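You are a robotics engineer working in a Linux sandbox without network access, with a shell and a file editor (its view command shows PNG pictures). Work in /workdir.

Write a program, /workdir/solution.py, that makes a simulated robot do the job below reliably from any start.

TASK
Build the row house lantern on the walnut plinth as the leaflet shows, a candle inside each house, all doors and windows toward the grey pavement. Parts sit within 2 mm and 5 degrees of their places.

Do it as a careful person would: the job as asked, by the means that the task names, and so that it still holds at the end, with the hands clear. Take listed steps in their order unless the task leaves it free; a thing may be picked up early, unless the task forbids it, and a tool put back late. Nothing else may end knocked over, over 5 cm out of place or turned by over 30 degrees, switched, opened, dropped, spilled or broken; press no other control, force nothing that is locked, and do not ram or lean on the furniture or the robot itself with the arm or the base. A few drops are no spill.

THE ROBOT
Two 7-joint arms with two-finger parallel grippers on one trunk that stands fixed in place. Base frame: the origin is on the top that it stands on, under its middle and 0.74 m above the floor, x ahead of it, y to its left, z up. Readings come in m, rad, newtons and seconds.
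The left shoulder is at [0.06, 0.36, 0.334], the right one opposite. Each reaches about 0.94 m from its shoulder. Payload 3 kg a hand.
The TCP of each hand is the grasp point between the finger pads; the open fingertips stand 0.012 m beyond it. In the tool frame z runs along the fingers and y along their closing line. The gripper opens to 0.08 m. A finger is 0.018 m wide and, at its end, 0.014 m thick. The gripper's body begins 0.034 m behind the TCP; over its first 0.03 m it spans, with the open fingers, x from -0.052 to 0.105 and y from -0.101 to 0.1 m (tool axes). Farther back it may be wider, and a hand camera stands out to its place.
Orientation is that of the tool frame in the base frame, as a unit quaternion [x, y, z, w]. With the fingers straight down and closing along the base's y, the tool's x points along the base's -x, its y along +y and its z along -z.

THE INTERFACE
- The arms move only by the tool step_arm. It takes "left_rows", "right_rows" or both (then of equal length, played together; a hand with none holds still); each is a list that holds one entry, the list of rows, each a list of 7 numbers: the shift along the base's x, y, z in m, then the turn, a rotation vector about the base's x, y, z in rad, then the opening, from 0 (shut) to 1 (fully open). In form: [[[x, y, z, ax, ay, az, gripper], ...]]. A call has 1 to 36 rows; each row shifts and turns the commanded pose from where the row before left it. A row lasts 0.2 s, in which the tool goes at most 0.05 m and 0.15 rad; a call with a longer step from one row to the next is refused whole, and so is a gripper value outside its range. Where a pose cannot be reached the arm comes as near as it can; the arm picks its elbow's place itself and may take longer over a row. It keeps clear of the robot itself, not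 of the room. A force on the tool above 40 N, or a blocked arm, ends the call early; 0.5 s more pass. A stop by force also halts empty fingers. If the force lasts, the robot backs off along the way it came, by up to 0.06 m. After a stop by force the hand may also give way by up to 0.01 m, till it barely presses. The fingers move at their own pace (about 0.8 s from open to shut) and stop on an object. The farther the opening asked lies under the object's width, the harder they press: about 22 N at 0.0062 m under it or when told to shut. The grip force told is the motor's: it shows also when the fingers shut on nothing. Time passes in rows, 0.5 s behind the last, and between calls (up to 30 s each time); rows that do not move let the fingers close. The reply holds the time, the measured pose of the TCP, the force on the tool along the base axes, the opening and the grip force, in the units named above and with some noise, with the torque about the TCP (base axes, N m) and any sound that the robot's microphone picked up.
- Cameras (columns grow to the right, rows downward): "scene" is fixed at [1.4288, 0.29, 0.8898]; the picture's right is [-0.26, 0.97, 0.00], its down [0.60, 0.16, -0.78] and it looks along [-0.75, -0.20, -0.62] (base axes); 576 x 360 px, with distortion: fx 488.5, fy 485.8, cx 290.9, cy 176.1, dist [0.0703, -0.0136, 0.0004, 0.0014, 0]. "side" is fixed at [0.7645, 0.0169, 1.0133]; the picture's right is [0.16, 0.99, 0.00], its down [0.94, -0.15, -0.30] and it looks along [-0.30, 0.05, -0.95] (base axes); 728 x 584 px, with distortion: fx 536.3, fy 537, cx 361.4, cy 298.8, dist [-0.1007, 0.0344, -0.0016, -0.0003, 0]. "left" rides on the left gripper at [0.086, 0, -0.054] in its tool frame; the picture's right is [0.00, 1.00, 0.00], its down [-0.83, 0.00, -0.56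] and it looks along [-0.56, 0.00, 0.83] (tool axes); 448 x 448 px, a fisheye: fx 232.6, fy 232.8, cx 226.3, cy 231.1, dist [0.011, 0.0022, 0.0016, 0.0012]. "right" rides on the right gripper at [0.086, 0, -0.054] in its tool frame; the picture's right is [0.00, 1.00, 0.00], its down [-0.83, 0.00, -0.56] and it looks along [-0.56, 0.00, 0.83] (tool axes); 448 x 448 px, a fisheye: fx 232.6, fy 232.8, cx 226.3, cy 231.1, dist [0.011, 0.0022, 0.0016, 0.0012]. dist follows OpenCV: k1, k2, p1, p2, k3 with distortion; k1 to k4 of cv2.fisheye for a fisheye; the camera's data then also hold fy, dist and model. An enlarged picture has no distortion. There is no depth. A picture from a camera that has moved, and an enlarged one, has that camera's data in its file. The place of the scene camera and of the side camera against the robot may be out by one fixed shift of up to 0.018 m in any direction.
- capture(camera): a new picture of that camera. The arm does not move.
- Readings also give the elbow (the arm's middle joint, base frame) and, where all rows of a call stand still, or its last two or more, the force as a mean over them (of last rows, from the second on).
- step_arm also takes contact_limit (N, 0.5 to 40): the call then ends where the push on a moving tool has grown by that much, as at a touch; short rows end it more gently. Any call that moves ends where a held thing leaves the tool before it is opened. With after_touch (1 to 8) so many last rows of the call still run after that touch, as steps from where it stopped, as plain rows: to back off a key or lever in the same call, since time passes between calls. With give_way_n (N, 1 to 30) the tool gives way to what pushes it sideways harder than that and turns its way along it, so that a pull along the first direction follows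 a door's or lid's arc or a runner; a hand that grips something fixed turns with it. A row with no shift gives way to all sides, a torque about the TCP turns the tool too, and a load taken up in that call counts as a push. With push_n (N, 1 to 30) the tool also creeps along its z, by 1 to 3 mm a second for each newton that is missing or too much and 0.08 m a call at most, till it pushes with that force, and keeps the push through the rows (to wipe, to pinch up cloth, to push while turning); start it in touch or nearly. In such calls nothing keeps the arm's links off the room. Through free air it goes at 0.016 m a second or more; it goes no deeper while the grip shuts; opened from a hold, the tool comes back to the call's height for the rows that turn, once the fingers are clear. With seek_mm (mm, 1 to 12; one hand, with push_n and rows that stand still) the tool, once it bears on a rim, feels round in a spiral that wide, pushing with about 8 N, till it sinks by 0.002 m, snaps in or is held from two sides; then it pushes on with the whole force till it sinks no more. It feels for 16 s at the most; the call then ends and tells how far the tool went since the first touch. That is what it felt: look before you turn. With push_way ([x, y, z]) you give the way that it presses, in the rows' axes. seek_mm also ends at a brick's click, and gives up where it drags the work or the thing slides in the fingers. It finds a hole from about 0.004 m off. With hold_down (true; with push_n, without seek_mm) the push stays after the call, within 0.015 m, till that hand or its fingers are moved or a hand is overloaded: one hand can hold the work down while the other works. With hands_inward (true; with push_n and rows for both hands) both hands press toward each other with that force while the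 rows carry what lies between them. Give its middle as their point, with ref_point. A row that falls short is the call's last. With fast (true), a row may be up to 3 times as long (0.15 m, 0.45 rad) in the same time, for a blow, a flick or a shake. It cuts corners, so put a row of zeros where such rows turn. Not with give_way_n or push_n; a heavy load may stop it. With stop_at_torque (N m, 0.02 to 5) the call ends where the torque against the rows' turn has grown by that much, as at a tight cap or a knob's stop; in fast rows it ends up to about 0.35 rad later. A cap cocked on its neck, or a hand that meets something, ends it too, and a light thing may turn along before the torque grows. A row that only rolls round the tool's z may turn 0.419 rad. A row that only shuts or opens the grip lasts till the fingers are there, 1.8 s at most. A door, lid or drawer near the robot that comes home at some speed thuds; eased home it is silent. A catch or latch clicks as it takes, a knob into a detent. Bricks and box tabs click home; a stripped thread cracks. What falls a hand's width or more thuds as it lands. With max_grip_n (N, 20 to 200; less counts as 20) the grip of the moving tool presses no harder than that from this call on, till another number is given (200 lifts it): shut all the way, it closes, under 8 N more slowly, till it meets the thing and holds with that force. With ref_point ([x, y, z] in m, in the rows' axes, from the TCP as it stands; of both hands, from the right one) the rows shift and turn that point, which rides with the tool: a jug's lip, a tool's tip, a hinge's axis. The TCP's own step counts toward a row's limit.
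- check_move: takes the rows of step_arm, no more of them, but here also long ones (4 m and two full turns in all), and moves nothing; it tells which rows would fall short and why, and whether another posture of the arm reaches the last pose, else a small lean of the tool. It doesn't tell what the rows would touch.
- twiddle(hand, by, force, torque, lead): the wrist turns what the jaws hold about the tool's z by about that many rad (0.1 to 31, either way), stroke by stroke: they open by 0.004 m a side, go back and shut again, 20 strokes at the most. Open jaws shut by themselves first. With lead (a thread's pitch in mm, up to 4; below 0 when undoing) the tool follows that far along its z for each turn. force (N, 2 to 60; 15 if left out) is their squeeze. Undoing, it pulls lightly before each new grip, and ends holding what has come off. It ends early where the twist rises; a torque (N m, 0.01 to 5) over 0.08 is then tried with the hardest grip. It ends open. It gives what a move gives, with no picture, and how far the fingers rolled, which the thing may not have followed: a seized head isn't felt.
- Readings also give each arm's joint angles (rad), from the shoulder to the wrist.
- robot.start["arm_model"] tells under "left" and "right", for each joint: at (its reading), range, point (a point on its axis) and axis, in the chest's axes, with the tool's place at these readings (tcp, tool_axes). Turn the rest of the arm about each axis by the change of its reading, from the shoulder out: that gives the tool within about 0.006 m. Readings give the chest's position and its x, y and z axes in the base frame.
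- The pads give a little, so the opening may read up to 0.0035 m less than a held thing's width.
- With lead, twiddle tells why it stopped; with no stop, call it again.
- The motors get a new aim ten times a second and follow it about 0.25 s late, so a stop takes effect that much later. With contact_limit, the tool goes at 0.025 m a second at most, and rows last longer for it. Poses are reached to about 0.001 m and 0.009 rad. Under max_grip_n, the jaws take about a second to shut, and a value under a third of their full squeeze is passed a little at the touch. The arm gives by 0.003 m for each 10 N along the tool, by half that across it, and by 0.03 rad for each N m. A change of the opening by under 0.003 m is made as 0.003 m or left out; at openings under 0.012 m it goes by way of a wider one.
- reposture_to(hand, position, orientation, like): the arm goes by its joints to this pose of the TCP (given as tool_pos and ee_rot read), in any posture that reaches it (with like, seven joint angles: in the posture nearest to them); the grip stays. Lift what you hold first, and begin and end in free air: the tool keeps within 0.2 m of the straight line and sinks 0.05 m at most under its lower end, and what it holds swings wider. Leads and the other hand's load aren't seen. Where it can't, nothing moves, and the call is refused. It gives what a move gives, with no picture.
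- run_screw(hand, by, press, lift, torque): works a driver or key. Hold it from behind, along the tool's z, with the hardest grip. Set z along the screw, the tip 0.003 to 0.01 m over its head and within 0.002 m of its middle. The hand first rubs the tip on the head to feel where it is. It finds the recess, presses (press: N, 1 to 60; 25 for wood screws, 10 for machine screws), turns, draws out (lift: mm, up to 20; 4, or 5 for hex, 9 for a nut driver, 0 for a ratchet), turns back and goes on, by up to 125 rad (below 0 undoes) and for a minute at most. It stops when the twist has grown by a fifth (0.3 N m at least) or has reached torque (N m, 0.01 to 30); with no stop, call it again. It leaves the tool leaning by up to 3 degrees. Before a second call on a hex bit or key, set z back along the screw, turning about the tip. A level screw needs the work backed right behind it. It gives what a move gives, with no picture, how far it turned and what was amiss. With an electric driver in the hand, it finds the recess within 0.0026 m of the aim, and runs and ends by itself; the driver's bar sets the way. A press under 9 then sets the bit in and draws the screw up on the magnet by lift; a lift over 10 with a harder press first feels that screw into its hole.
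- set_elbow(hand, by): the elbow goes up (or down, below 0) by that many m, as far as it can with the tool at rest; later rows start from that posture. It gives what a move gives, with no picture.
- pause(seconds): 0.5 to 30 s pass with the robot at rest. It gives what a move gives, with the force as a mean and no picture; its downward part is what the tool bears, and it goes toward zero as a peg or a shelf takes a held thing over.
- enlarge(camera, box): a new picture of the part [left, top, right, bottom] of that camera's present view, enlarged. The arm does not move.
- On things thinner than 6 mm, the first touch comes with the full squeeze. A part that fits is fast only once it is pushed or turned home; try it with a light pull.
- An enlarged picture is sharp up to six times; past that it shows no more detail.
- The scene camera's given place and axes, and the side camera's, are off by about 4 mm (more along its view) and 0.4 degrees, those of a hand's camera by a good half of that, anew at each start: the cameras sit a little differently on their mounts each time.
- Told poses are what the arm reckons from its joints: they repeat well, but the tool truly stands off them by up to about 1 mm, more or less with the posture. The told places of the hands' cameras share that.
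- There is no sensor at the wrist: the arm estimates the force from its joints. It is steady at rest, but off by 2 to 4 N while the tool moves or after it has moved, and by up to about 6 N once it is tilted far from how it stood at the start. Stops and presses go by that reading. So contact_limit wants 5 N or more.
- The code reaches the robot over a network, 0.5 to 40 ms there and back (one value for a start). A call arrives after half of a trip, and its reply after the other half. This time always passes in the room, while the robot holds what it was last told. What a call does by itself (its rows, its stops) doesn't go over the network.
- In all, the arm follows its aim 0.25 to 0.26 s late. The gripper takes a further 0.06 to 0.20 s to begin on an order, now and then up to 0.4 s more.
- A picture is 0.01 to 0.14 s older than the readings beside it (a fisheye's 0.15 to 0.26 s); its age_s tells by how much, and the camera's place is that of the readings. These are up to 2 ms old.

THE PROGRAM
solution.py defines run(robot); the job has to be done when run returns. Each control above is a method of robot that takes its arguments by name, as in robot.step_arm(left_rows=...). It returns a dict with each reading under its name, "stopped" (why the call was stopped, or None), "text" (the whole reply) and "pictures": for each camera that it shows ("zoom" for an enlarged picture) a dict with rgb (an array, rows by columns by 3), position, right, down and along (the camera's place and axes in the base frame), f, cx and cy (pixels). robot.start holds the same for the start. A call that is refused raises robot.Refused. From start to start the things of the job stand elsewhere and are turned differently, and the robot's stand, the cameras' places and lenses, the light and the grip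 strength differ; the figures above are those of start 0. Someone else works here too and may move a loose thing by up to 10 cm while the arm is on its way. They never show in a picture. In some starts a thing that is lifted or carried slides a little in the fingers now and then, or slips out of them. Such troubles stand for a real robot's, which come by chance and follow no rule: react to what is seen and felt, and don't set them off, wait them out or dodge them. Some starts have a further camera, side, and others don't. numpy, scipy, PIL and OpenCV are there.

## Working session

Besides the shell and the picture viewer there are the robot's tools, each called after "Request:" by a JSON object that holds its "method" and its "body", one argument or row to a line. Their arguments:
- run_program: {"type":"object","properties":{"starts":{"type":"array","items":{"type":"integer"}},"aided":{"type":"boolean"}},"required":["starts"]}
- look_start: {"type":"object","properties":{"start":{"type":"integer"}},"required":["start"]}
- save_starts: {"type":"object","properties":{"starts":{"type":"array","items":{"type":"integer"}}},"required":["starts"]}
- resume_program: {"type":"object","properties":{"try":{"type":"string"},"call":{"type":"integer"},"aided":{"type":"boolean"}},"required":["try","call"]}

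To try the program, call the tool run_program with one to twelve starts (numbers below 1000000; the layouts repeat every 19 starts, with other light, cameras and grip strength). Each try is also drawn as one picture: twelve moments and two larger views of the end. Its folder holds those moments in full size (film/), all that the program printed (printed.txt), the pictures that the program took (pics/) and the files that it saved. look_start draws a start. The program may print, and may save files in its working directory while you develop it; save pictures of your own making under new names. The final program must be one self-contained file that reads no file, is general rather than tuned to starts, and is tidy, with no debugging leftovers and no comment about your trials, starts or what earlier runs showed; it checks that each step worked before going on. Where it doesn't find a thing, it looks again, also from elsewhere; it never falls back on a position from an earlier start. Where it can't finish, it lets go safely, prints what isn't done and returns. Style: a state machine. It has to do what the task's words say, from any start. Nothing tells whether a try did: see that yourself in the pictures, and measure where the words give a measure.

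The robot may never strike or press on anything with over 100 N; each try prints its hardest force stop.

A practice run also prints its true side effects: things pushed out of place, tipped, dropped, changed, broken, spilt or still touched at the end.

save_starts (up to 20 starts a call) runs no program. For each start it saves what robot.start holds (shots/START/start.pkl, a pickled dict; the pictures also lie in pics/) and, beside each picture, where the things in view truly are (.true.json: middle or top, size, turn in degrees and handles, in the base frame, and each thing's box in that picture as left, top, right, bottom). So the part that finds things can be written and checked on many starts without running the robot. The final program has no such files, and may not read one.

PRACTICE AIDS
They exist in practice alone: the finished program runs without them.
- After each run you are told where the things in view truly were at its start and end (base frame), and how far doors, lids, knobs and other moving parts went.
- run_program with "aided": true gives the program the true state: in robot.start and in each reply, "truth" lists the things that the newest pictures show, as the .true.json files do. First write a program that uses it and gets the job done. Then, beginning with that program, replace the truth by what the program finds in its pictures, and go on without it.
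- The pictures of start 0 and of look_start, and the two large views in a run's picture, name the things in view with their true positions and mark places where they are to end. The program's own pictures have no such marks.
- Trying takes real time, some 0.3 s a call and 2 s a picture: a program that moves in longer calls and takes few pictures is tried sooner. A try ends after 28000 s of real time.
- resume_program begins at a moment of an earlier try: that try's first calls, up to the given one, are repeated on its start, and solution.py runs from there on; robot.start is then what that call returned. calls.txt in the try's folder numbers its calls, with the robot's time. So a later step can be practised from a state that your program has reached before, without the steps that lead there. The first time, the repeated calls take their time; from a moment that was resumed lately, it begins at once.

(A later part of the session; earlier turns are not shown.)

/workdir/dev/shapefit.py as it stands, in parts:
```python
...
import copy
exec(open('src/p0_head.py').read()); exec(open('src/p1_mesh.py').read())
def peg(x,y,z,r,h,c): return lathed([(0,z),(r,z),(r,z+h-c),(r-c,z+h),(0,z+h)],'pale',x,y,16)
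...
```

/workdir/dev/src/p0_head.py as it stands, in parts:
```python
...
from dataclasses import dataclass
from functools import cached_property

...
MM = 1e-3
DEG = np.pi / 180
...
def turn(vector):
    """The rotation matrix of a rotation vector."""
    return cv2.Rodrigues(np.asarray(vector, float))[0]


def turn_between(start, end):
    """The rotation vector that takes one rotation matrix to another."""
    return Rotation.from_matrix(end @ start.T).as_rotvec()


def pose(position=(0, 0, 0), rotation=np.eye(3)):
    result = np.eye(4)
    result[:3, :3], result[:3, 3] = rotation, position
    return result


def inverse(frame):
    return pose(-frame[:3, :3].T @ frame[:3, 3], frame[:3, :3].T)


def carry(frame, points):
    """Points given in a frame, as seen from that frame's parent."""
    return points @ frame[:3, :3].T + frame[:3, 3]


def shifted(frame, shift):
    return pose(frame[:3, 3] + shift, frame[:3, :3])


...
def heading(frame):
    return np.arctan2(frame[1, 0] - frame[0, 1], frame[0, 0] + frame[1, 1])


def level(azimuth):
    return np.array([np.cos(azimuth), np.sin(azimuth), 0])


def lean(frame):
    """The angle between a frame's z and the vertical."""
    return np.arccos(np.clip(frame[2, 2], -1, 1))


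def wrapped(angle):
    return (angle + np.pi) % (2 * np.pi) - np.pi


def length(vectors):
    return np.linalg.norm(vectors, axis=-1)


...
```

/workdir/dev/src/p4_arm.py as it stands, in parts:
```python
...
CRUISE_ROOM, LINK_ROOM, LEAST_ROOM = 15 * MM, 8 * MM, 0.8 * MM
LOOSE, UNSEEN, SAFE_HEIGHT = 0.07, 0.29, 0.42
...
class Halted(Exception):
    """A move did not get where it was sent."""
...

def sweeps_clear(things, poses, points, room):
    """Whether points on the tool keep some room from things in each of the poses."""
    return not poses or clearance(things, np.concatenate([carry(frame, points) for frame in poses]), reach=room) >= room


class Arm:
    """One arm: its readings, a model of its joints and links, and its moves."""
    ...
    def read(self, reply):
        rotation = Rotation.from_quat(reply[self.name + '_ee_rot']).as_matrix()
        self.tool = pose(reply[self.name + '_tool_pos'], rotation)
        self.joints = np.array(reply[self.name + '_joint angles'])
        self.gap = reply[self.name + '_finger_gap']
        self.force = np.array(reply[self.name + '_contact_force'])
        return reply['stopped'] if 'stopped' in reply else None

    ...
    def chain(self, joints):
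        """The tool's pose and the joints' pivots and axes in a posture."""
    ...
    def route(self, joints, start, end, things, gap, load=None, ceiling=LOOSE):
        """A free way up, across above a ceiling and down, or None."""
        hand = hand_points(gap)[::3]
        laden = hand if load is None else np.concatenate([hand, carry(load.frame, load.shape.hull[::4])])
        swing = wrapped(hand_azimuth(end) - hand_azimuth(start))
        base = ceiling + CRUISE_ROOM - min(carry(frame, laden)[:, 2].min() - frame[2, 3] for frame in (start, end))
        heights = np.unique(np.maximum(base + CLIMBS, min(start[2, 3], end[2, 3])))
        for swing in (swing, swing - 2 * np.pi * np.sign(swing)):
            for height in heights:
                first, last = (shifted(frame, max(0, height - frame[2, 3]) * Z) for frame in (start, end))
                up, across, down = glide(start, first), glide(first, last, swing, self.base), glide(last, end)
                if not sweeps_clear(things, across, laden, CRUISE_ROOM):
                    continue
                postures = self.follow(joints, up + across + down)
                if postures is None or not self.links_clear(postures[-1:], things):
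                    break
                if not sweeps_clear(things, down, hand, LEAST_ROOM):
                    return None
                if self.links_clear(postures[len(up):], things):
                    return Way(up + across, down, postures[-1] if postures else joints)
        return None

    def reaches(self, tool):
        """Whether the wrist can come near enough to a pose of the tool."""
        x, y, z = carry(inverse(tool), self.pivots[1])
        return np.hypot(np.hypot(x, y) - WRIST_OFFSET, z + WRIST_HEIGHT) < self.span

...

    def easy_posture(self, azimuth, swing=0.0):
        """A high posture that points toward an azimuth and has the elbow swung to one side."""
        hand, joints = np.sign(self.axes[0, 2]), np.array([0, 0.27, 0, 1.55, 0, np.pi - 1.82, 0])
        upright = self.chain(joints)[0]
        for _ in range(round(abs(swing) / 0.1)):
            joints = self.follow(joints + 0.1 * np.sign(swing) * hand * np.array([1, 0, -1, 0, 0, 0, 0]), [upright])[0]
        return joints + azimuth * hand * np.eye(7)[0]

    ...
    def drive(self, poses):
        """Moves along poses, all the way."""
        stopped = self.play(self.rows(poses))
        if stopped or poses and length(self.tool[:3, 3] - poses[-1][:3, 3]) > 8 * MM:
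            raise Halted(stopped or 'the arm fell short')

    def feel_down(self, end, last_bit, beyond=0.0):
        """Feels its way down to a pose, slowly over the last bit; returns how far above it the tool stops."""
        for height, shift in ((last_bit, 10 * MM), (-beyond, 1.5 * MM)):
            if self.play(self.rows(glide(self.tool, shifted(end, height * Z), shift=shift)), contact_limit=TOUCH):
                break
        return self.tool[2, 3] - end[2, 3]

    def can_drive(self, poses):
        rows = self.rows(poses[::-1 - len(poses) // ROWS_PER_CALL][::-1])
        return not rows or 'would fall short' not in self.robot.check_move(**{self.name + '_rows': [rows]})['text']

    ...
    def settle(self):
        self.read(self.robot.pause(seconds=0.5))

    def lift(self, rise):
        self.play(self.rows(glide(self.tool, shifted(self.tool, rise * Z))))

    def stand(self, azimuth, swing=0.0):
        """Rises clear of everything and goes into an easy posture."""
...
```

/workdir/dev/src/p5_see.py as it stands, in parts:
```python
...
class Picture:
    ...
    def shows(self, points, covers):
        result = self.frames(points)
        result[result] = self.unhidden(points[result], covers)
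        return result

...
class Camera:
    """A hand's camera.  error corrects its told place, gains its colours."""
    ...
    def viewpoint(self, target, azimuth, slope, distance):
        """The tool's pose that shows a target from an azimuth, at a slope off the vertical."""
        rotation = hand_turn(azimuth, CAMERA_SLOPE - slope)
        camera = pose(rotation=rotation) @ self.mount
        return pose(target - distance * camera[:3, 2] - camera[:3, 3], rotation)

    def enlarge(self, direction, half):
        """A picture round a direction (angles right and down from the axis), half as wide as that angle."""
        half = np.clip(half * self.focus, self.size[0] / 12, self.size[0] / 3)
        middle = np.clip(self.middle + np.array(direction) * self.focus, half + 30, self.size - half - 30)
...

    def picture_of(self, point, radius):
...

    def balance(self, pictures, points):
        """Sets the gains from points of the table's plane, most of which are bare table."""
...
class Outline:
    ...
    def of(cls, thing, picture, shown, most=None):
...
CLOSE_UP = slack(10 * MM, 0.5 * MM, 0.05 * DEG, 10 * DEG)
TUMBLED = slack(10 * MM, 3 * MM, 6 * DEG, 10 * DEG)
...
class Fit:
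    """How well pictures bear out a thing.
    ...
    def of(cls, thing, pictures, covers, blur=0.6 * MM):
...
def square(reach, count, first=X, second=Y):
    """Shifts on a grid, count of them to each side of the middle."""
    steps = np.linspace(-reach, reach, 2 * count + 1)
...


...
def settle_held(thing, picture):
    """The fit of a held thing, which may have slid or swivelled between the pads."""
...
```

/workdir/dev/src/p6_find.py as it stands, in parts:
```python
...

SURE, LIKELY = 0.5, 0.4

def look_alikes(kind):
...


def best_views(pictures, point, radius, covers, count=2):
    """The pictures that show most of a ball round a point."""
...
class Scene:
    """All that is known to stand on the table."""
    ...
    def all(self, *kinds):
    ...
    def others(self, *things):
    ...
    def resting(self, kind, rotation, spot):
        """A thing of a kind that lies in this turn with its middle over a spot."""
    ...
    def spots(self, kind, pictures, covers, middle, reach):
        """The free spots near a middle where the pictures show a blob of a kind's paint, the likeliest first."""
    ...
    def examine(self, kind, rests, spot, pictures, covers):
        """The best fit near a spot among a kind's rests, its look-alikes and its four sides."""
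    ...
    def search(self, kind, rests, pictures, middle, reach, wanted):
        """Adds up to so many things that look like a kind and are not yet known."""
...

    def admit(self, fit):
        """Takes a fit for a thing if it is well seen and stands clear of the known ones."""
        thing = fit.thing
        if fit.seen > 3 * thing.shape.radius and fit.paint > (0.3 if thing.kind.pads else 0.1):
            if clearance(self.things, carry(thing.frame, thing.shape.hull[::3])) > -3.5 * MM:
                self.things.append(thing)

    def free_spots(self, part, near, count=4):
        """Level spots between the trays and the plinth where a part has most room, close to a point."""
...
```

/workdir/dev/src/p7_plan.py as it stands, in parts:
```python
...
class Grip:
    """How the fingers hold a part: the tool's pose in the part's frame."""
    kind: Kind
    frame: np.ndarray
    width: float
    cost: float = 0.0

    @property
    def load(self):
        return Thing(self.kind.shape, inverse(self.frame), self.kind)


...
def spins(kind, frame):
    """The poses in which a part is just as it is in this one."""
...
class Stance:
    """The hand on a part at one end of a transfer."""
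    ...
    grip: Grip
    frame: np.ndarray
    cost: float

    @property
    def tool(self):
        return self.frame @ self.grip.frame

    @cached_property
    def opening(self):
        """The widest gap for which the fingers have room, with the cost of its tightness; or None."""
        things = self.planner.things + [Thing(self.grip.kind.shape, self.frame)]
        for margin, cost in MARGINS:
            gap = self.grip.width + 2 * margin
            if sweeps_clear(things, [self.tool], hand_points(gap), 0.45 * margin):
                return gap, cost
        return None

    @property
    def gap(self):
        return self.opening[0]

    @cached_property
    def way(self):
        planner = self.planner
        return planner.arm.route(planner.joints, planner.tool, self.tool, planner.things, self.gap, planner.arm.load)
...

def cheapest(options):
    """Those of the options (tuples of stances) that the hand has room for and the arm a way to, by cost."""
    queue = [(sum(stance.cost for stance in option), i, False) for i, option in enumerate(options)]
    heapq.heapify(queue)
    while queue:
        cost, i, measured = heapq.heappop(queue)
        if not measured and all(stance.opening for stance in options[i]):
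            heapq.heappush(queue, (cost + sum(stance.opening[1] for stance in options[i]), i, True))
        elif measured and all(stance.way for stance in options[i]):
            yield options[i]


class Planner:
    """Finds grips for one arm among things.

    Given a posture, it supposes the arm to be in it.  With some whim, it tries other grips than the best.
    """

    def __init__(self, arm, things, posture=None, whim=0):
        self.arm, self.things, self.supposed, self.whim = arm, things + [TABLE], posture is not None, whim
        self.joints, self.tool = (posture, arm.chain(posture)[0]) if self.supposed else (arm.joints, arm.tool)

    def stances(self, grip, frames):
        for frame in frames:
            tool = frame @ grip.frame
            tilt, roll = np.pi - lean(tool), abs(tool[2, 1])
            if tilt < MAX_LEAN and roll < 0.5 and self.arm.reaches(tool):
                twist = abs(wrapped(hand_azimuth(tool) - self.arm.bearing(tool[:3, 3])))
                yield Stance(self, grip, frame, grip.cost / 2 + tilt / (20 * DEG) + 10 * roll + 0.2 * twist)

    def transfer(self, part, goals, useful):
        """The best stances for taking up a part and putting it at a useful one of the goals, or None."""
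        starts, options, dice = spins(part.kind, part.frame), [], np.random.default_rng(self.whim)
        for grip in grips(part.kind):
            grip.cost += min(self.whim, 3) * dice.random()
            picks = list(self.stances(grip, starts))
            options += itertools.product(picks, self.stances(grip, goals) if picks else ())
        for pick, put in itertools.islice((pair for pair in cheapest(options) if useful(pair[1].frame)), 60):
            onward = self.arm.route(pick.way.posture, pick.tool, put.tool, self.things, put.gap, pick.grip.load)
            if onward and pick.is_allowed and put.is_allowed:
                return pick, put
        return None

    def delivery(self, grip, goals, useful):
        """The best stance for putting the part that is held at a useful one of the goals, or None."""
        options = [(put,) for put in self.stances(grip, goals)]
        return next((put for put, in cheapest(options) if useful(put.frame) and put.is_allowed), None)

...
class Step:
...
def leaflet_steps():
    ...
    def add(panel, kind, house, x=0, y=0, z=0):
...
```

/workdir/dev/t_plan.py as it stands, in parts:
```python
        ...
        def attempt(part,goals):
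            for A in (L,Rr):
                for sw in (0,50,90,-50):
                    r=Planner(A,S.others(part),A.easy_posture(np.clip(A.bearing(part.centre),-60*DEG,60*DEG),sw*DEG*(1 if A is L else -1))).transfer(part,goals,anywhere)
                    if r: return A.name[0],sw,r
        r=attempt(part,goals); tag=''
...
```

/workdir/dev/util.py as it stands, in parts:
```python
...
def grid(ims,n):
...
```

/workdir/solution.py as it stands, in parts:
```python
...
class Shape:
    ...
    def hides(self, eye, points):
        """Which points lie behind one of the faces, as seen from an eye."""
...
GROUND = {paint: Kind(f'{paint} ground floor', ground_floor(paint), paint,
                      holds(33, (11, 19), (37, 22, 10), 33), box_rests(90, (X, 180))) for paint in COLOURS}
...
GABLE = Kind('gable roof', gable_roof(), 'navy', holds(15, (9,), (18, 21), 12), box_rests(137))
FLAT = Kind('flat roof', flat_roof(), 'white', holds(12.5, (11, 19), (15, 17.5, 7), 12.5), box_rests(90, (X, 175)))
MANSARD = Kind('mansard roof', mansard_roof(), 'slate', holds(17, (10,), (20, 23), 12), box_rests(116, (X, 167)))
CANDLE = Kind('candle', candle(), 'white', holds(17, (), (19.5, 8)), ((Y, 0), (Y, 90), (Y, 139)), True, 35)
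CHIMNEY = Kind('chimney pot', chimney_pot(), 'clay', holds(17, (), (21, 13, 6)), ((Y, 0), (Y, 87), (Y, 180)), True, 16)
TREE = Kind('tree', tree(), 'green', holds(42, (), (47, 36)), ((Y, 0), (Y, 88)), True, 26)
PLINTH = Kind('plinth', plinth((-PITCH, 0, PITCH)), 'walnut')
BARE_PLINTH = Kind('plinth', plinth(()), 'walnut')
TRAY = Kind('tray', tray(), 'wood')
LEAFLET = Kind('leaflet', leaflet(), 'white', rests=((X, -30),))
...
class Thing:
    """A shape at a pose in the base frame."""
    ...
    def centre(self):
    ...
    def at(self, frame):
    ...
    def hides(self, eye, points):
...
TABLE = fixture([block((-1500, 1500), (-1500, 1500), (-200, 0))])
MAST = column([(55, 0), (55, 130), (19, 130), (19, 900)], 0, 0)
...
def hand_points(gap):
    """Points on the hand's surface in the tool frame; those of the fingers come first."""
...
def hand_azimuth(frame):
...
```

```bash
cd /workdir/dev; python3 - <<'E'
p='src/p0_head.py'; s=open(p).read()
s=s.replace("from functools import cached_property","from enum import Enum, auto\nfrom functools import cached_property"); open(p,'w').write(s)

p='src/p4_arm.py'; s=open(p).read()
s=s.replace('''        hand = hand_points(gap)[::3]
        laden = hand if load is None else np.concatenate([hand, carry(load.frame, load.shape.hull[::4])])
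''','''        hand, laden = bulk_points(gap, None), bulk_points(gap, load)
''')
s=s.replace('''def sweeps_clear(''','''def bulk_points(gap, load):
    """Some points on the hand and on what it holds, in the tool frame."""
    hand = hand_points(gap)[::3]
    return hand if load is None else np.concatenate([hand, carry(load.frame, load.shape.hull[::4])])


def sweeps_clear(''')
s=s.replace('''    def easy_posture(self''','''    def postures(self, point):
        """The azimuths and elbow swings from which a point may be worked at, the plainest first."""
        azimuth = np.clip(self.bearing(point), -60 * DEG, 60 * DEG)
        return [(azimuth, swing * DEG * np.sign(self.base[1])) for swing in (0, 50, 90, -50)]

    def easy_posture(self''')
open(p,'w').write(s)

p='src/p7_plan.py'; s=open(p).read()
old=s[s.index("    @cached_property\n    def way(self)"):s.index("def cheapest")]
new='''    @cached_property
    def way(self):
        return self.planner.way_to(self.tool, self.gap)

    @cached_property
    def is_allowed(self):
        return self.planner.allows(self.way)


'''
s=s.replace(old,new)
old=s[s.index("class Planner:"):s.index("    def stances(")]
new='''class Planner:
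    """Finds grips and ways for one arm among things.

    Given a posture, it supposes the arm to be in it.  With some whim, it tries other grips than the best.
    """

    def __init__(self, arm, things, posture=None, whim=0):
        self.arm, self.things, self.supposed, self.whim = arm, things + [TABLE], posture is not None, whim
        self.joints = arm.easy_posture(*posture) if self.supposed else arm.joints
        self.tool = arm.chain(self.joints)[0] if self.supposed else arm.tool

    def way_to(self, tool, gap, ceiling=LOOSE):
        return self.arm.route(self.joints, self.tool, tool, self.things, gap, self.arm.load, ceiling)

    def allows(self, way):
        return self.supposed or self.arm.can_drive(way.poses)

    def visit(self, tools, ceiling):
        """A way to the first of these poses that has room round it, or None."""
        points = bulk_points(self.arm.gap, self.arm.load)
        for tool in tools:
            if self.arm.reaches(tool) and sweeps_clear(self.things, [tool], points, LINK_ROOM):
                way = self.way_to(tool, self.arm.gap, ceiling)
                if way and self.allows(way):
                    return way
        return None

'''
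s=s.replace(old,new)
s=s.replace('''    kind: Kind
    place: np.ndarray
    under: 'Step' = None
''','''    kind: Kind
    place: np.ndarray
    under: 'Step' = None

    def __str__(self):
        return f'the {self.kind.name} of panel {self.panel}'
''')
open(p,'w').write(s)

p='src/p6_find.py'; s=open(p).read()
s=s.replace('''    def admit(self, fit):''','''    def recheck(self, things, pictures, bar=LIKELY):
        """Forgets those of the things that pictures no longer show in their places."""
        for thing in things:
            covers = self.others(thing)
            views = best_views(pictures, thing.centre, thing.shape.radius, covers)
            if views and Fit.of(settle(thing, views, covers, 3 * MM), views, covers).edges < bar:
                self.things.remove(thing)

    def admit(self, fit):''')
open(p,'w').write(s)
E
sed -i 's/for sw in (0,50,90,-50):/for po in A.postures(part.centre):/; s/A.easy_posture(np.clip(A.bearing(part.centre),-60\*DEG,60\*DEG),sw\*DEG\*(1 if A is L else -1))/po/; s/return A.name\[0\],sw,r/return A.name[0],round(po[1]\/DEG),r/' t_plan.py
cat > src/p8_job.py <<'E'
# ---------------------------------------------------------------- the job

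WORK_MIDDLE, WORK_REACH = np.array([0.42, 0.05, 0]), 0.5
PARKED = {'left': 45 * DEG, 'right': -110 * DEG}
# Each survey's stations: their distance and bearings from the left arm, the hand's twist and the view's slope.
SURVEYS = ((0.48, (2, -24, -50, -76), 0, 22), (0.52, (12, -16, -44, -70), -60, 12), (0.5, (-6, -32, -58, -80), 50, 30))
TILES = [(right, down) for right in (-0.25, 0.25) for down in (-0.37, 0.14)]
# Views of the plinth that calibrate a camera: azimuth from the arm's bearing, slope, distance.
CALIBRATION = ((-5, 40, 0.3), (85, 10, 0.22), (175, 30, 0.3), (-95, 30, 0.2), (-50, 25, 0.45))
SEARCH_ORDER = (GROUND['teal'], GROUND['yellow'], GROUND['red'], FLAT, GABLE, MANSARD, TREE, CANDLE, CHIMNEY)
MOST_SETBACKS, MOST_SURVEYS = 10, 24
OFFSET_LIMIT, TURN_LIMIT, PLAY = 1.7 * MM, 3 * DEG, 0.35 * MM


class State(Enum):
    SURVEY = auto()
    CALIBRATE = auto()
    TAKE_STOCK = auto()
    CHOOSE = auto()
    INSPECT = auto()
    PLAN = auto()
    APPROACH = auto()
    GRASP = auto()
    TRANSPORT = auto()
    SEAT = auto()
    RELEASE = auto()
    VERIFY = auto()
    PUT_BACK = auto()
    RECOVER = auto()
    FINISH = auto()
    DONE = auto()


@dataclass
class Errand:
    """A part, the poses that it may be put in, and a test of them.  A final one takes it to its place."""
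    part: Thing
    goals: list
    useful: callable = anywhere
    final: bool = False


def mismatch(thing, frame):
    """How far a thing's middle is from where a pose would put it, and by what angle it is turned from that."""
    rotation = frame[:3, :3].T @ thing.frame[:3, :3]
    angle = lean(rotation) if thing.kind.spun else length(turn_between(np.eye(3), rotation))
    return length(thing.centre - thing.at(frame).centre), angle


def hovers(tool):
    """Poses above one of the tool from which the camera sees past a held part to where it goes."""
    tilt = np.arcsin(tool[2, 0])
    back = np.clip(60 * MM * np.tan(min(37 * DEG + tilt, 80 * DEG)), 0, 80 * MM) * level(hand_azimuth(tool))
    return [shifted(tool, rise * MM * Z - share * back) for rise in (60, 80, 110, 150) for share in (1, 0.5, 1.5, 0)]


class Builder:
    """The state machine.  Each state has a method of its name, which returns the next state."""

    def __init__(self, robot):
        self.robot = robot
        self.arms = [Arm(robot, 'left'), Arm(robot, 'right')]
        self.cameras = {arm: Camera(arm) for arm in self.arms}
        self.scene = Scene([MAST] + [arm.pedestal for arm in self.arms])
        self.steps, self.setbacks = leaflet_steps(), Counter()
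        self.placed, self.verified, self.reviewed = {}, set(), False
        self.surveys, self.fruitless, self.wides, self.tiles = 0, 0, [], []
        self.arm = self.plinth = self.step = self.part = self.errand = self.stance = None

    def run(self):
        state = State.SURVEY
        while state is not State.DONE:
            try:
                state = getattr(self, state.name.lower())()
            except (Halted, self.robot.Refused) as trouble:
                state = self.setback(trouble, State.RECOVER)
                if self.setbacks[self.step] > 2 * MOST_SETBACKS:
                    state = State.FINISH

    # -- helpers

    @property
    def camera(self):
        return self.cameras[self.arm]

    def setback(self, reason, state):
        self.setbacks[self.step] += 1
        print(f'Setback with {self.step or "the survey"}: {reason}')
        return state

    def use(self, arm):
        """Parks the other arm, so that this one has the table to itself."""
        if arm is not self.arm:
            other, = set(self.arms) - {arm}
            other.stand(PARKED[other.name])
            if self.arm:
                arm.stand(0)
            self.arm = arm

    def solve(self, task, point, without=None):
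        """A planner's answer to a task; the arm takes another posture if only that gives one."""
        things, whim = self.scene.others(without), self.setbacks[self.step]
        answer = task(Planner(self.arm, things, None, whim))
        for posture in self.arm.postures(point):
            if not answer and task(Planner(self.arm, things, posture, whim)):
                self.arm.stand(*posture)
                answer = task(Planner(self.arm, things, None, whim))
        return answer

    def go_to(self, tools, ceiling=LOOSE):
        """Brings the hand to rest at the first of these poses that it can reach."""
        way = tools and self.solve(lambda planner: planner.visit(tools, ceiling), tools[0][:3, 3])
        if way:
            self.arm.drive(way.poses)
            self.arm.settle()
        return bool(way)

    def look_at(self, thing, azimuths, slopes=(35, 22), margin=25 * MM):
        """A close picture of a thing from the first of the azimuths that gives a free view, or None."""
        camera, covers = self.camera, self.scene.others(thing)
        top = carry(thing.frame, thing.shape.hull[::5])
        top = top[top[:, 2] > thing.centre[2]]

        def is_free(tool):
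            eye = (tool @ camera.mount)[:3, 3]
            return np.any([cover.hides(eye, top) for cover in covers], axis=0).mean() < 0.35

        tools = (camera.viewpoint(thing.centre, azimuth, slope * DEG, distance)
                 for azimuth in azimuths for distance in (0.24, 0.33, 0.44) for slope in slopes)
        if self.go_to(list(filter(is_free, tools))):
            return camera.picture_of(thing.centre, thing.shape.radius + margin)
        return None

    def refit(self, thing, picture, reach, firmness=CLOSE_UP):
        covers = self.scene.others(thing)
        return Fit.of(settle(thing, [picture], covers, reach, firmness), [picture], covers)

    def move_build(self, change):
        for thing in [self.plinth, *self.placed.values()]:
            thing.frame = change @ thing.frame

    def locate_support(self, picture):
        """The place of the step's part as a picture of its support gives it, or None."""
        step = self.step
        support = self.placed[step.support] if step.support else self.plinth
        fit = self.refit(support, picture, 4 * MM)
        if fit.edges < LIKELY:
            return None
        found = fit.thing.frame
        level_pose = pose([*found[:2, 3], support.frame[2, 3]], turn(heading(found) * Z))
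        if support is self.plinth or length(level_pose[:3, 3] - support.frame[:3, 3]) > 1.5 * MM:
            self.move_build(level_pose @ inverse(support.frame))
        support.frame = level_pose
        return found @ (inverse(step.support.place) if step.support else np.eye(4)) @ step.place

    def lose(self, part, reason):
        """Forgets a part that is not where it was thought to be."""
        self.scene.things.remove(part)
        self.placed = {step: thing for step, thing in self.placed.items() if thing is not part}
        return self.setback(reason, State.SURVEY)

    def doubt_tops(self):
        """Has the top part of each house and each tree verified once more."""
        self.verified &= {step.under for step in self.placed}

    def holds(self):
        return self.arm.load is not None and self.arm.gap > self.stance.grip.width / 2

    def stagings(self, part, rests):
        """Poses for putting a part down on free spots."""
        return [self.scene.resting(part.kind, turn(angle * DEG * Z) @ rest, spot).frame
                for spot in self.scene.free_spots(part, self.plinth.centre)
                for rest in rests for angle in range(0, 360, 45)]

    def errands(self):
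        """What may be done to get the step's part to its place, the most direct first."""
        part, known = self.part, {}
        goals, upright = spins(part.kind, self.plinth.frame @ self.step.place), part.kind.rests[:1]

        def leads_on(frame):
            spot = part.at(frame).centre.round(3).tobytes()
            if spot not in known:
                known[spot] = any(Planner(arm, self.scene.others(part), posture).transfer(part.at(frame), goals, anywhere)
                                  for arm in self.arms for posture in arm.postures(frame[:3, 3])[:2])
            return known[spot]

        if part.kind.spun or lean(part.frame) < 30 * DEG:
            yield Errand(part, goals, final=True)
        yield Errand(part, self.stagings(part, upright), leads_on)
        if lean(part.frame) > 30 * DEG:
            yield Errand(part, self.stagings(part, [rest for rest in part.kind.rests[1:] if rest[2, 2] > -0.8]))
        loose = [thing for thing in self.scene.things if thing.kind.pads and thing not in [part, *self.placed.values()]]
        for thing in sorted(loose, key=lambda thing: length(thing.centre - part.centre)):
            if length(thing.centre - part.centre) < 0.11:
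                yield Errand(thing, self.stagings(thing, [thing.frame[:3, :3]]))

    # -- the states

    def survey(self):
        """Looks over the table from above and finds the plinth, the leaflet and the trays."""
        if self.surveys == MOST_SURVEYS:
            return State.FINISH
        self.use(self.arms[0])
        camera, scene = self.camera, self.scene
        radius, bearings, twist, slope = SURVEYS[self.surveys % len(SURVEYS)]
        self.surveys, self.wides, self.tiles = self.surveys + 1, [], []
        for bearing in bearings:
            target = self.arm.base + radius * level(bearing * DEG)
            if self.go_to([camera.viewpoint(target, (bearing + twist + more) * DEG, slope * DEG, 0.5)
                           for more in (0, -30, 30, -60, 60, 90, -90, 120)], UNSEEN):
                self.wides.append(camera.enlarge((0, 0), 0.64))
                self.tiles += [camera.enlarge(direction, 0.293) for direction in TILES]
        if not self.wides:
            raise Halted('no station can be reached')
        if camera.gains is None:
            camera.balance(self.wides, square(0.3, 30) + WORK_MIDDLE)
        scene.recheck(scene.all(PLINTH), self.wides, SURE)
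        if not scene.all(PLINTH):
            self.find_plinth()
        scene.recheck(scene.all(LEAFLET, TRAY), self.wides, 0.7 * LIKELY)
        for kind, count in ((LEAFLET, 1), (TRAY, 2)):
            if len(scene.all(kind)) < count:
                scene.search(kind, kind.rests, self.wides, WORK_MIDDLE, WORK_REACH, count - len(scene.all(kind)))
        if not (scene.all(PLINTH) and scene.all(LEAFLET)):
            return State.SURVEY
        self.doubt_tops()
        return State.TAKE_STOCK if camera.calibrated else State.CALIBRATE

    def find_plinth(self):
        """Searches for the plinth; what is built on it goes with it."""
        kind, scene = BARE_PLINTH if self.placed else PLINTH, Scene(self.scene.fixtures + self.scene.all(LEAFLET))
        scene.search(kind, kind.rests, self.wides, WORK_MIDDLE, WORK_REACH, 1)
        for found in scene.things:
            self.plinth = self.plinth or Thing(PLINTH.shape, np.eye(4), PLINTH)
            self.move_build(found.frame @ inverse(self.plinth.frame))
            self.scene.things.append(self.plinth)

    def calibrate(self):
        """Looks at the plinth from all sides to learn how the camera sits on the hand."""
        camera, plinth, covers = self.camera, self.plinth, self.scene.others(self.plinth)
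        bearing, pictures = self.arm.bearing(plinth.centre), []
        for azimuth, slope, distance in CALIBRATION:
            if self.go_to([camera.viewpoint(plinth.centre, bearing + (azimuth + more) * DEG, slope * DEG, distance + back)
                           for back in (0, 0.08, 0.16) for more in (0, 25, -25)]):
                pictures.append(camera.enlarge((0, -0.04), 0.474))
        if camera.gains is None and pictures:
            camera.balance(pictures, square(0.2, 30) + plinth.frame[:3, 3])
        hull = carry(plinth.frame, plinth.shape.hull[::20])
        far = [picture for picture in self.wides + self.tiles
               if picture.camera is camera and picture.shows(hull, covers).mean() > 0.6]
        found = calibrate(camera, plinth, pictures + far, covers)
        if len(pictures) < 3 or min(Fit.of(found, [picture], covers, 1 * MM).edges for picture in pictures) < LIKELY:
            camera.error = np.eye(4)
            return self.setback('the views of the plinth do not agree', State.SURVEY)
        camera.calibrated = True
        self.move_build(pose(found.frame[:3, 3] * (1, 1, 0), turn(heading(found.frame) * Z)) @ inverse(plinth.frame))
        return State.TAKE_STOCK if self.arm is self.arms[0] else State.PLAN

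    def take_stock(self):
        """Finds the loose parts in the survey's pictures; looks again from elsewhere if one is missing."""
        scene = self.scene
        for thing in scene.all(TRAY, LEAFLET):
            views = best_views(self.wides, thing.centre, thing.shape.radius, scene.others(thing), 3)
            thing.frame = settle(thing, views, scene.others(thing), 5 * MM).frame
        scene.recheck([thing for thing in scene.things if thing.kind.pads and thing not in self.placed.values()], self.tiles)
        for rests, kind in itertools.product((slice(0, 1), slice(1, None)), SEARCH_ORDER):
            missing = sum(step.kind in look_alikes(kind) for step in self.steps) - len(scene.all(*look_alikes(kind)))
            if missing > 0:
                scene.search(kind, kind.rests[rests], self.tiles, WORK_MIDDLE, WORK_REACH, missing)
        complete = len(scene.things) >= len(self.steps) + 4
        self.fruitless = 0 if complete else self.fruitless + 1
        return State.SURVEY if 0 < self.fruitless < len(SURVEYS) else State.CHOOSE

    def choose(self):
        """Picks the leaflet's next step and a part for it."""
        due = [step for step in self.steps if step not in self.verified and self.setbacks[step] < MOST_SETBACKS
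               and (step.under is None or step.under in self.verified)]
        if not due and not self.reviewed:
            self.reviewed = True
            self.doubt_tops()
            return State.CHOOSE
        if not due:
            return State.FINISH
        self.use(self.arms[0])
        self.step = step = min(due, key=lambda step: (step.panel, self.setbacks[step] // 3))
        if step in self.placed:
            return State.VERIFY
        goal = carry(self.plinth.frame, step.place[:3, 3])
        parts = [thing for thing in self.scene.all(*look_alikes(step.kind)) if thing not in self.placed.values()]
        parts = [thing for thing in parts if thing.kind is step.kind] or parts
        if not parts:
            return self.setback('no such part is to be seen', State.SURVEY)
        parts.sort(key=lambda thing: length(thing.centre - goal))
        self.part = parts[self.setbacks[step] // 2 % len(parts)]
        return State.INSPECT

    def inspect(self):
        """Makes sure from near by what the part is, how it lies and where its front is."""
        part = self.part
        for _ in range(3):
            front = self.arm.bearing(part.centre) if part.kind.spun else np.arctan2(*-part.frame[1::-1, 1])
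            picture = self.look_at(part, front + np.array([0, 30, -30, 180, 150, 210, 55, -55, 90, -90]) * DEG)
            if picture is None:
                return State.PLAN
            covers, rests = self.scene.others(part), part.kind.rests
            fit = self.scene.examine(part.kind, rests[:1], part.centre, [picture], covers)
            if fit.edges < CERTAIN or lean(part.frame) > 10 * DEG:
                fit = self.scene.examine(part.kind, rests, part.centre, [picture], covers)
            if fit.edges < LIKELY or fit.paint < 0.3:
                return self.lose(part, 'the part has gone')
            shift, angle = mismatch(part, fit.thing.frame)
            part.shape, part.frame, part.kind = fit.thing.shape, fit.thing.frame, fit.thing.kind
            if shift < 10 * MM and angle < 20 * DEG:
                break
        return State.PLAN if part.kind is self.step.kind else self.setback('it is another part', State.CHOOSE)

    def plan(self):
        """Finds an errand for the part, and an arm and a grip for that errand."""
        for self.errand in self.errands():
            part, goals, useful = self.errand.part, self.errand.goals, self.errand.useful
            stances = self.solve(lambda planner: planner.transfer(part, goals, useful), part.centre, part)
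            if stances:
                self.stance = stances[0]
                return State.APPROACH
            other, = set(self.arms) - {self.arm}
            if any(Planner(other, self.scene.others(part), posture).transfer(part, goals, useful)
                   for posture in other.postures(part.centre)) and self.setbacks[self.step] < MOST_SETBACKS:
                self.use(other)
                return self.setback('it takes the other arm', State.PLAN if self.camera.calibrated else State.CALIBRATE)
        return self.setback('there is no way to grip it', State.SURVEY)

    def approach(self):
        """Stands off from the part, ready to grip, and measures it a last time."""
        part, tool = self.errand.part, self.stance.tool
        self.arm.grip(self.stance.gap)
        if not self.go_to([shifted(tool, away * MM * way) for away in (80, 110, 150) for way in (-tool[:3, 2], Z)]):
            return self.setback('there is no room above the part', State.CHOOSE)
        picture = self.camera.picture_of(part.centre, part.shape.radius + 15 * MM)
        fit = self.refit(part, picture, 6 * MM, CLOSE_UP if lean(part.frame) < 1 * DEG else TUMBLED)
        if fit.edges < LIKELY:
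            return self.lose(part, 'the part has gone')
        part.frame = fit.thing.frame
        return State.GRASP

    def grasp(self):
        """Feels down round the part, shuts the fingers and checks what they hold."""
        arm, part, planned = self.arm, self.errand.part, self.stance
        frame = min(spins(part.kind, part.frame), key=lambda frame: np.abs(frame - planned.frame).sum())
        self.stance = pick = Stance(Planner(arm, self.scene.others(part)), planned.grip, frame, 0)
        if not (pick.opening and pick.way):
            return self.setback('the grip no longer fits', State.CHOOSE)
        arm.order = pick.gap
        arm.drive(pick.way.lead)
        if arm.feel_down(pick.tool, 3 * MM) > 3 * MM:
            return self.lose(part, 'the hand met something')
        arm.grip(0)
        if not -6 * MM < arm.gap - pick.grip.width < 2.5 * MM:
            arm.grip(max(pick.gap, arm.gap + 6 * MM))
            return self.lose(part, 'the fingers do not hold it')
        arm.load, part.frame = pick.grip.load, frame
        self.scene.things.remove(part)
        self.placed = {step: thing for step, thing in self.placed.items() if thing is not part}
        return State.TRANSPORT

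    def transport(self):
        """Carries the part to just above where it goes."""
        errand, grip = self.errand, self.stance.grip
        put = self.solve(lambda planner: planner.delivery(grip, errand.goals, errand.useful), errand.goals[0][:3, 3])
        if not (put and self.go_to(hovers(put.tool))):
            return self.setback('there is no way to carry it', State.PUT_BACK)
        self.stance = put
        return State.SEAT

    def seat(self):
        """Measures the held part and its support from one spot, then feels it down into place."""
        arm, camera, aim = self.arm, self.camera, self.stance.frame
        held = arm.load.at(arm.tool @ arm.load.frame)
        fit = settle_held(held, camera.picture_of(held.centre, held.shape.radius + 12 * MM))
        if not self.holds():
            raise Halted('the part has left the fingers')
        if fit.edges > LIKELY:
            arm.load = held.at(inverse(arm.tool) @ fit.thing.frame)
        elif self.errand.final:
            return self.setback('the part sits oddly in the fingers', State.PUT_BACK)
        if self.errand.final:
            place = self.locate_support(camera.picture_of(aim[:3, 3], 50 * MM))
            if place is None:
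                self.errand.final = False
                return self.setback('its support is not where it was', State.PUT_BACK)
            aim = self.aim(place, aim)
        grip = Grip(held.kind, inverse(arm.load.frame), self.stance.grip.width)
        put = Planner(arm, self.scene.others()).delivery(grip, [aim], anywhere)
        if put is None:
            return self.setback('the fingers have no room', State.PUT_BACK)
        self.stance = put
        arm.drive(put.way.lead)
        short = arm.feel_down(put.tool, 11 * MM, 2 * MM)
        if self.errand.final and short > 2 * MM:
            return self.setback('it does not go down', State.TRANSPORT if self.setbacks[self.step] % 3 < 2 else State.PUT_BACK)
        return State.RELEASE

    def aim(self, place, planned):
        """Where to seat the part: on its support, and within the joint's play toward the plinth's grid."""
        if self.step.kind.spun:
            return pose(place[:3, 3], planned[:3, :3])
        drift = carry(self.plinth.frame, self.step.place[:3, 3]) - place[:3, 3]
        return pose(place[:3, 3] + np.clip(drift, -PLAY, PLAY) * (1, 1, 0), turn(heading(place) * Z))

    def release(self):
        """Opens the fingers and rises off the part."""
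        arm, part = self.arm, self.errand.part
        part.frame = self.stance.frame
        arm.grip(self.stance.gap)
        arm.load = None
        self.scene.things.append(part)
        if self.errand.final:
            self.placed[self.step], self.reviewed = part, False
        arm.lift(60 * MM)
        return State.VERIFY if self.errand.final else self.setback('a part is set aside', State.CHOOSE)

    def verify(self):
        """Measures the step's part against its support."""
        step, part = self.step, self.placed[self.step]
        azimuths = hand_azimuth(self.arm.tool) + np.array([0, 40, -40, 90, -90, 135, -135, 180]) * DEG
        picture = self.look_at(part, azimuths, margin=40 * MM)
        if picture is None:
            return self.setback('it cannot be seen', State.SURVEY)
        fit = self.refit(part, picture, 6 * MM)
        if fit.edges < CERTAIN:
            fit = max(fit, self.refit(part, picture, 15 * MM, TUMBLED), key=lambda fit: fit.edges - 0.05 * lean(fit.thing.frame))
        if fit.edges < LIKELY:
            self.verified.discard(step.under)
            return self.lose(part, 'it is not in its place')
        part.frame = fit.thing.frame
        place = self.locate_support(picture)
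        if place is None:
            return self.setback('its support is not where it was', State.SURVEY)
        part.frame = fit.thing.frame
        shift, angle = mismatch(part, place)
        if shift > OFFSET_LIMIT or angle > TURN_LIMIT:
            self.part = part
            return self.setback(f'it is {shift / MM:.1f} mm and {angle / DEG:.1f} degrees off', State.PLAN)
        self.verified.add(step)
        return State.CHOOSE

    def put_back(self):
        """Takes the held part back to where it came from or to a free spot, or else lowers it where it is."""
        arm, part = self.arm, self.errand.part
        if self.setbacks[self.step] < MOST_SETBACKS + 3:
            self.errand = Errand(part, [part.frame] + self.stagings(part, [part.kind.rests[0], part.frame[:3, :3]]))
            return State.TRANSPORT
        self.let_go()
        return State.SURVEY

    def let_go(self):
        """Lowers what is held until it rests, and opens the fingers."""
        arm = self.arm
        held = arm.load.at(arm.tool @ arm.load.frame)
        arm.feel_down(shifted(arm.tool, -carry(held.frame, held.shape.hull)[:, 2].min() * Z), 5 * MM, 2 * MM)
        arm.grip(arm.gap + 10 * MM)
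        arm.load = None

    def recover(self):
        """Gets the hand clear after a move went wrong."""
        arm = self.arm
        if arm is None:
            return State.SURVEY
        arm.settle()
        if self.holds():
            arm.lift(40 * MM)
            return State.PUT_BACK
        if arm.load and self.errand.final:
            part = arm.load.at(self.plinth.frame @ self.step.place)
            if length((arm.tool @ arm.load.frame - part.frame)[:2, 3]) < 15 * MM:
                self.scene.things.append(part)
                self.placed[self.step], self.reviewed = part, False
                arm.load = None
                arm.lift(60 * MM)
                return State.VERIFY
        arm.load = None
        arm.stand(*arm.postures(arm.tool[:3, 3])[0])
        return State.SURVEY

    def finish(self):
        """Leaves the hands empty and clear, and tells how far the job got."""
        try:
            if self.arm:
                if self.holds():
                    self.let_go()
                self.arm.stand(0)
        except (Halted, self.robot.Refused) as trouble:
            print(f'The arm could not be parked: {trouble}')
        undone = [str(step) for step in self.steps if step not in self.verified]
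        print('Not done: ' + ', '.join(undone) if undone else 'The lantern is built.')
        return State.DONE


def run(robot):
    Builder(robot).run()
E
sed -i 's/^SURE, LIKELY = 0.5, 0.4/CERTAIN, SURE, LIKELY = 0.65, 0.5, 0.4/' src/p6_find.py
sed -i '/^    camera.calibrated = True$/d' src/p5_see.py
cat > x_log.py <<'E'
import pickle as _pk, time as _time, traceback as _tb
_OUT=[]
def _say(*a): print('   ',*a)
class _Log:
    def __init__(s,robot): s.r=robot; s.start=robot.start; s.Refused=robot.Refused; s.log=[]; s.n=0; s.t=0; s.truth={}
    def __getattr__(s,name):
        f=getattr(s.r,name)
        def call(**kw):
            s.n+=1; t=_time.time()
            try: rep=f(**kw)
            except s.Refused as e: s.log.append((name,kw,str(e),0)); raise
            c=dict(rep); c['pictures']={k:{a:b for a,b in v.items() if a!='rgb'} for k,v in rep.get('pictures',{}).items()}
            s.t=rep.get('time',s.t); s.last=rep
            if rep.get('stopped'): _say('stopped@%d:'%s.n,str(rep['stopped'])[:150])
            if name=='check_move' and 'would fall short' in rep['text']: _say('refused way@%d'%s.n)
            s.log.append((name,kw,c,_time.time()-t)); return rep
        return call
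def _fs(fit): return 'e%.2f p%.2f s%.0f'%(fit.edges,fit.paint,fit.seen*1e3)
def _err(thing):
    tr=[t for t in (getattr(_ROBOT,'last',{}).get('truth') or [])]
    if not tr: return ''
    t=min(tr,key=lambda t:length(np.array(t['centre'])-thing.centre)); d=(thing.frame[:3,3]-np.array(t['centre']))[:2]*1e3
    if length(d)>30: return ''
    return 'err %.1f %.1f y%.1f'%(*d,0 if thing.kind.spun else wrapped(heading(thing.frame)-t['yaw']*DEG)/DEG)
def _wrap(owner,name,after):
    f=getattr(owner,name) if not isinstance(owner,dict) else owner[name]
    def g(*a,**k):
        r=f(*a,**k); after(r,*a); return r
    if isinstance(owner,dict): owner[name]=g
    else: setattr(owner,name,g)
_wrap(Builder,'refit',lambda r,b,t,p,*a:_say('refit@%d'%_ROBOT.n,t.kind.name,_fs(r),'moved',((r.thing.frame-t.frame)[:3,3]*1e3).round(1),_err(r.thing)))
_wrap(globals(),'settle_held',lambda r,t,p:_say('held@%d'%_ROBOT.n,_fs(r),'moved',((r.thing.frame-t.frame)[:3,3]@p.tool[:3,:3]*1e3).round(1),'turn %.1f'%(mismatch(r.thing,t.frame)[1]/DEG),_err(r.thing)))
_wrap(Scene,'examine',lambda r,s,k,rests,spot,pics,c:_STATE=='inspect' and _say('examine@%d'%_ROBOT.n,r.thing.kind.name,len(rests),_fs(r),'lead %.0f lean %.0f'%(min(r.lead*1e3,999),lean(r.thing.frame)/DEG),_err(r.thing)))
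_wrap(Arm,'feel_down',lambda r,a,*x:_say('feel %.1f'%(r*1e3),'force',a.force.round(1)))
_wrap(globals(),'mismatch',lambda r,*a:_STATE=='verify' and _say('mismatch %.2f mm %.1f deg'%(r[0]*1e3,r[1]/DEG)))
_STATE=None; _T0=_time.time(); _SNAP=[]
def _snapshot(b): return dict(n=_ROBOT.n,state=_STATE,things=[(t.kind.name,t.kind is PLINTH,t.frame.copy()) for t in b.scene.things],cams={a.name:(c.error.copy(),c.gains) for a,c in b.cameras.items()},
    load=b.arm and b.arm.load and (b.arm.load.kind.name,b.arm.load.frame.copy()),step=b.step and b.steps.index(b.step),placed={b.steps.index(s):b.scene.things.index(t) for s,t in b.placed.items() if t in b.scene.things})
def _state(name):
    f=getattr(Builder,name)
    def g(b):
        global _STATE
        _STATE=name; _SNAP.append(_snapshot(b)); t=_time.process_time()
        r=f(b); cpu=_time.process_time()-t
        extra=''
        if name=='choose': extra='== %s'%b.step
        if name=='plan' and r is State.APPROACH: s=b.stance; extra='%s final=%s az%.0f tilt%.0f gap%.0f at %s'%(b.arm.name,b.errand.final,hand_azimuth(s.tool)/DEG,np.arcsin(s.tool[2,0])/DEG,s.gap*1e3,inverse(s.grip.frame)[:3,3].round(3))
        if name=='grasp': extra='gap %.1f'%(b.arm.gap*1e3)
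        if name in('survey','take_stock'): extra='%d things'%len(b.scene.things)
        if name=='calibrate': extra='%s %s'%((b.camera.error[:3,3]*1e3).round(1),(turn_between(np.eye(3),b.camera.error[:3,:3])/DEG).round(2))
        if extra or cpu>5: print('%s>%s n%d t%.0f real%.0f cpu%.0f %s'%(name,r.name,_ROBOT.n,_ROBOT.t,_time.time()-_T0,cpu,extra))
        return r
    setattr(Builder,name,g)
for _s in State:
    if _s is not State.DONE: _state(_s.name.lower())
_run=run
def run(robot):
    global _ROBOT
    _ROBOT=p=_Log(robot)
    try: _run(p)
    finally: _pk.dump(dict(start=robot.start,log=p.log,snaps=_SNAP),open('calls.pkl','wb'))
E
python3 build.py src/p*.py x_log.py; python3 -m pyflakes ../solution.py 2>&1 | head; python3 -c "import sys; sys.path.insert(0,'/workdir'); import solution"
```

```text
python3.13: No module named pyflakes
```

Request:
{"method": "run_program", "body": {
  "starts": [0],
  "aided": true
}}

```text
start 0: the program ran to its end; ended at 2096 s after 1824 calls; force stops 0; side effects: none; picture: runs/014_start0/film.png
truly, at the start (base frame, m): walnut plinth middle [0.474, -0.014, 0.013], turned 170.0 degrees; battery candle middle [0.521, 0.21, 0.021], turned 43.0 degrees; red ground floor piece middle [0.288, -0.226, 0.029], turned 53.0 degrees; red upper floor piece middle [0.337, -0.159, 0.026], turned 52.0 degrees; gable roof piece middle [0.634, 0.097, 0.023], turned 46.0 degrees; battery candle middle [0.488, 0.301, 0.016], turned -175.0 degrees; teal ground floor piece middle [0.174, -0.244, 0.029], turned 51.0 degrees; teal upper floor piece middle [0.209, -0.064, 0.026], turned 50.0 degrees; teal upper floor piece middle [0.16, -0.13, 0.026], turned 55.0 degrees; flat roof piece middle [0.273, -0.112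, 0.017], turned 52.0 degrees; chimney pot middle [0.572, 0.218, 0.016], turned -72.0 degrees; battery candle middle [0.717, 0.259, 0.021], turned 103.0 degrees; yellow ground floor piece middle [0.224, -0.178, 0.029], turned 53.0 degrees; yellow upper floor piece middle [0.578, 0.153, 0.026], turned 47.0 degrees; mansard roof piece middle [0.11, -0.197, 0.023], turned 53.0 degrees; chimney pot middle [0.782, 0.168, 0.011], turned -162.0 degrees
truly, at the end (base frame, m): walnut plinth middle [0.475, -0.014, 0.013], turned 170.0 degrees; battery candle middle [0.532, -0.029, 0.032], turned 8.0 degrees; red ground floor piece middle [0.532, -0.029, 0.04], turned 171.0 degrees; red upper floor piece middle [0.532, -0.029, 0.079], turned 171.0 degrees; gable roof piece middle [0.533, -0.029, 0.112], turned 171.0 degrees; battery candle middle [0.475, -0.02, 0.032], turned 149.0 degrees; teal ground floor piece middle [0.475, -0.02, 0.04], turned 170.0 degrees; teal upper floor piece middle [0.475, -0.02, 0.079], turned 170.0 degrees; teal upper floor piece middle [0.476, -0.02, 0.115], turned 171.0 degrees; flat roof piece middle [0.475, -0.02, 0.142], turned 171.0 degrees; chimney pot middle [0.423, -0.024, 0.132], turned -99.0 degrees; battery candle middle [0.417, -0.01, 0.032], turned 33.0 degrees; yellow ground floor piece middle [0.417, -0.01, 0.04], turned 170.0 degrees; yellow upper floor piece middle [0.418, -0.01, 0.079], turned 170.0 degrees; mansard roof piece middle [0.418, -0.01, 0.112], turned 168.0 degrees; chimney pot middle [0.462, -0.028, 0.155], turned -162.0 degrees
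ft hand): the force on the tool changed by as much as was asked; the commanded pose now lies on the row's line, as far along as t
    feel 0.6 force [0.7 0.2 0.2]
    refit@1789 chimney pot e0.85 p0.65 s132 moved [-0.9 -0.1  0.1] err 0.7 0.2 y0.0
    refit@1789 mansard roof e0.92 p0.63 s211 moved [-0.7  0.7 -0.6] err 0.3 0.4 y0.5
    mismatch 1.38 mm 0.1 deg
choose>VERIFY n1789 t2063 real2246 cpu0 == the chimney pot of panel 7
    refit@1793 chimney pot e0.82 p0.71 s130 moved [ 0.6  0.1 -0.1] err 1.7 -0.8 y0.0
    refit@1793 flat roof e0.88 p0.63 s422 moved [0.5 0.  0.3] err 2.1 -0.7 y0.1
    mismatch 0.20 mm 0.1 deg
choose>VERIFY n1793 t2066 real2248 cpu0 == the tree of panel 8
    refit@1797 tree e0.73 p0.92 s205 moved [0.2 1.8 0.2] 
    refit@1797 plinth e0.83 p0.30 s471 moved [ 0.2 -0.1 -0.4] err 0.5 -0.4 y0.4
    mismatch 0.67 mm 0.1 deg
choose>VERIFY n1797 t2069 real2250 cpu0 == the tree of panel 8
    refit@1801 tree e0.72 p0.75 s65 moved [ 1.2 -0.  -0.1] 
    refit@1801 plinth e0.93 p0.50 s214 moved [ 0.9 -0.2 -0.3] err 1.4 -0.7 y0.4
    mismatch 1.20 mm 0.0 deg
choose>CHOOSE n1801 t2073 real2253 cpu0 == the tree of panel 8
choose>VERIFY n1801 t2073 real2253 cpu0 == the gable roof of panel 6
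    refit@1805 gable roof e0.86 p0.75 s365 moved [1.6 1.8 0.7] err 0.6 -0.3 y0.5
    refit@1805 red upper floor e0.58 p0.63 s231 moved [ 0.9  2.5 -0.1] err 1.2 -0.4 y1.6
    mismatch 0.77 mm 1.1 deg
choose>VERIFY n1805 t2076 real2256 cpu0 == the chimney pot of panel 7
    refit@1809 chimney pot e0.83 p0.64 s132 moved [-1.9  1.3  0.1] err 0.9 0.0 y0.0
    refit@1809 mansard roof e0.82 p0.62 s193 moved [-1.3  1.5 -0.5] err 0.5 0.1 y0.6
    mismatch 1.36 mm 0.1 deg
choose>VERIFY n1809 t2079 real2258 cpu0 == the chimney pot of panel 7
    refit@1813 chimney pot e0.82 p0.70 s132 moved [-0.1  0.  -0.1] err 1.9 -0.9 y0.0
    refit@1813 flat roof e0.88 p0.62 s422 moved [-0.1  0.1  0. ] err 2.2 -0.8 y0.1
    mismatch 0.32 mm 0.1 deg
choose>VERIFY n1813 t2082 real2260 cpu0 == the tree of panel 8
    refit@1817 tree e0.72 p0.92 s203 moved [0.4 1.6 0.1] 
    refit@1817 plinth e0.81 p0.34 s460 moved [-0.   0.2 -0.5] err 0.5 -0.2 y0.3
    mismatch 0.65 mm 0.2 deg
choose>VERIFY n1817 t2084 real2262 cpu0 == the tree of panel 8
    refit@1821 tree e0.75 p0.75 s65 moved [ 1.1 -0.5 -0.1] 
    refit@1821 plinth e0.93 p0.50 s215 moved [ 1.1 -0.2 -0.4] err 1.6 -0.4 y0.4
    mismatch 1.13 mm 0.0 deg
choose>FINISH n1821 t2088 real2265 cpu0 == the tree of panel 8
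The lantern is built.
```

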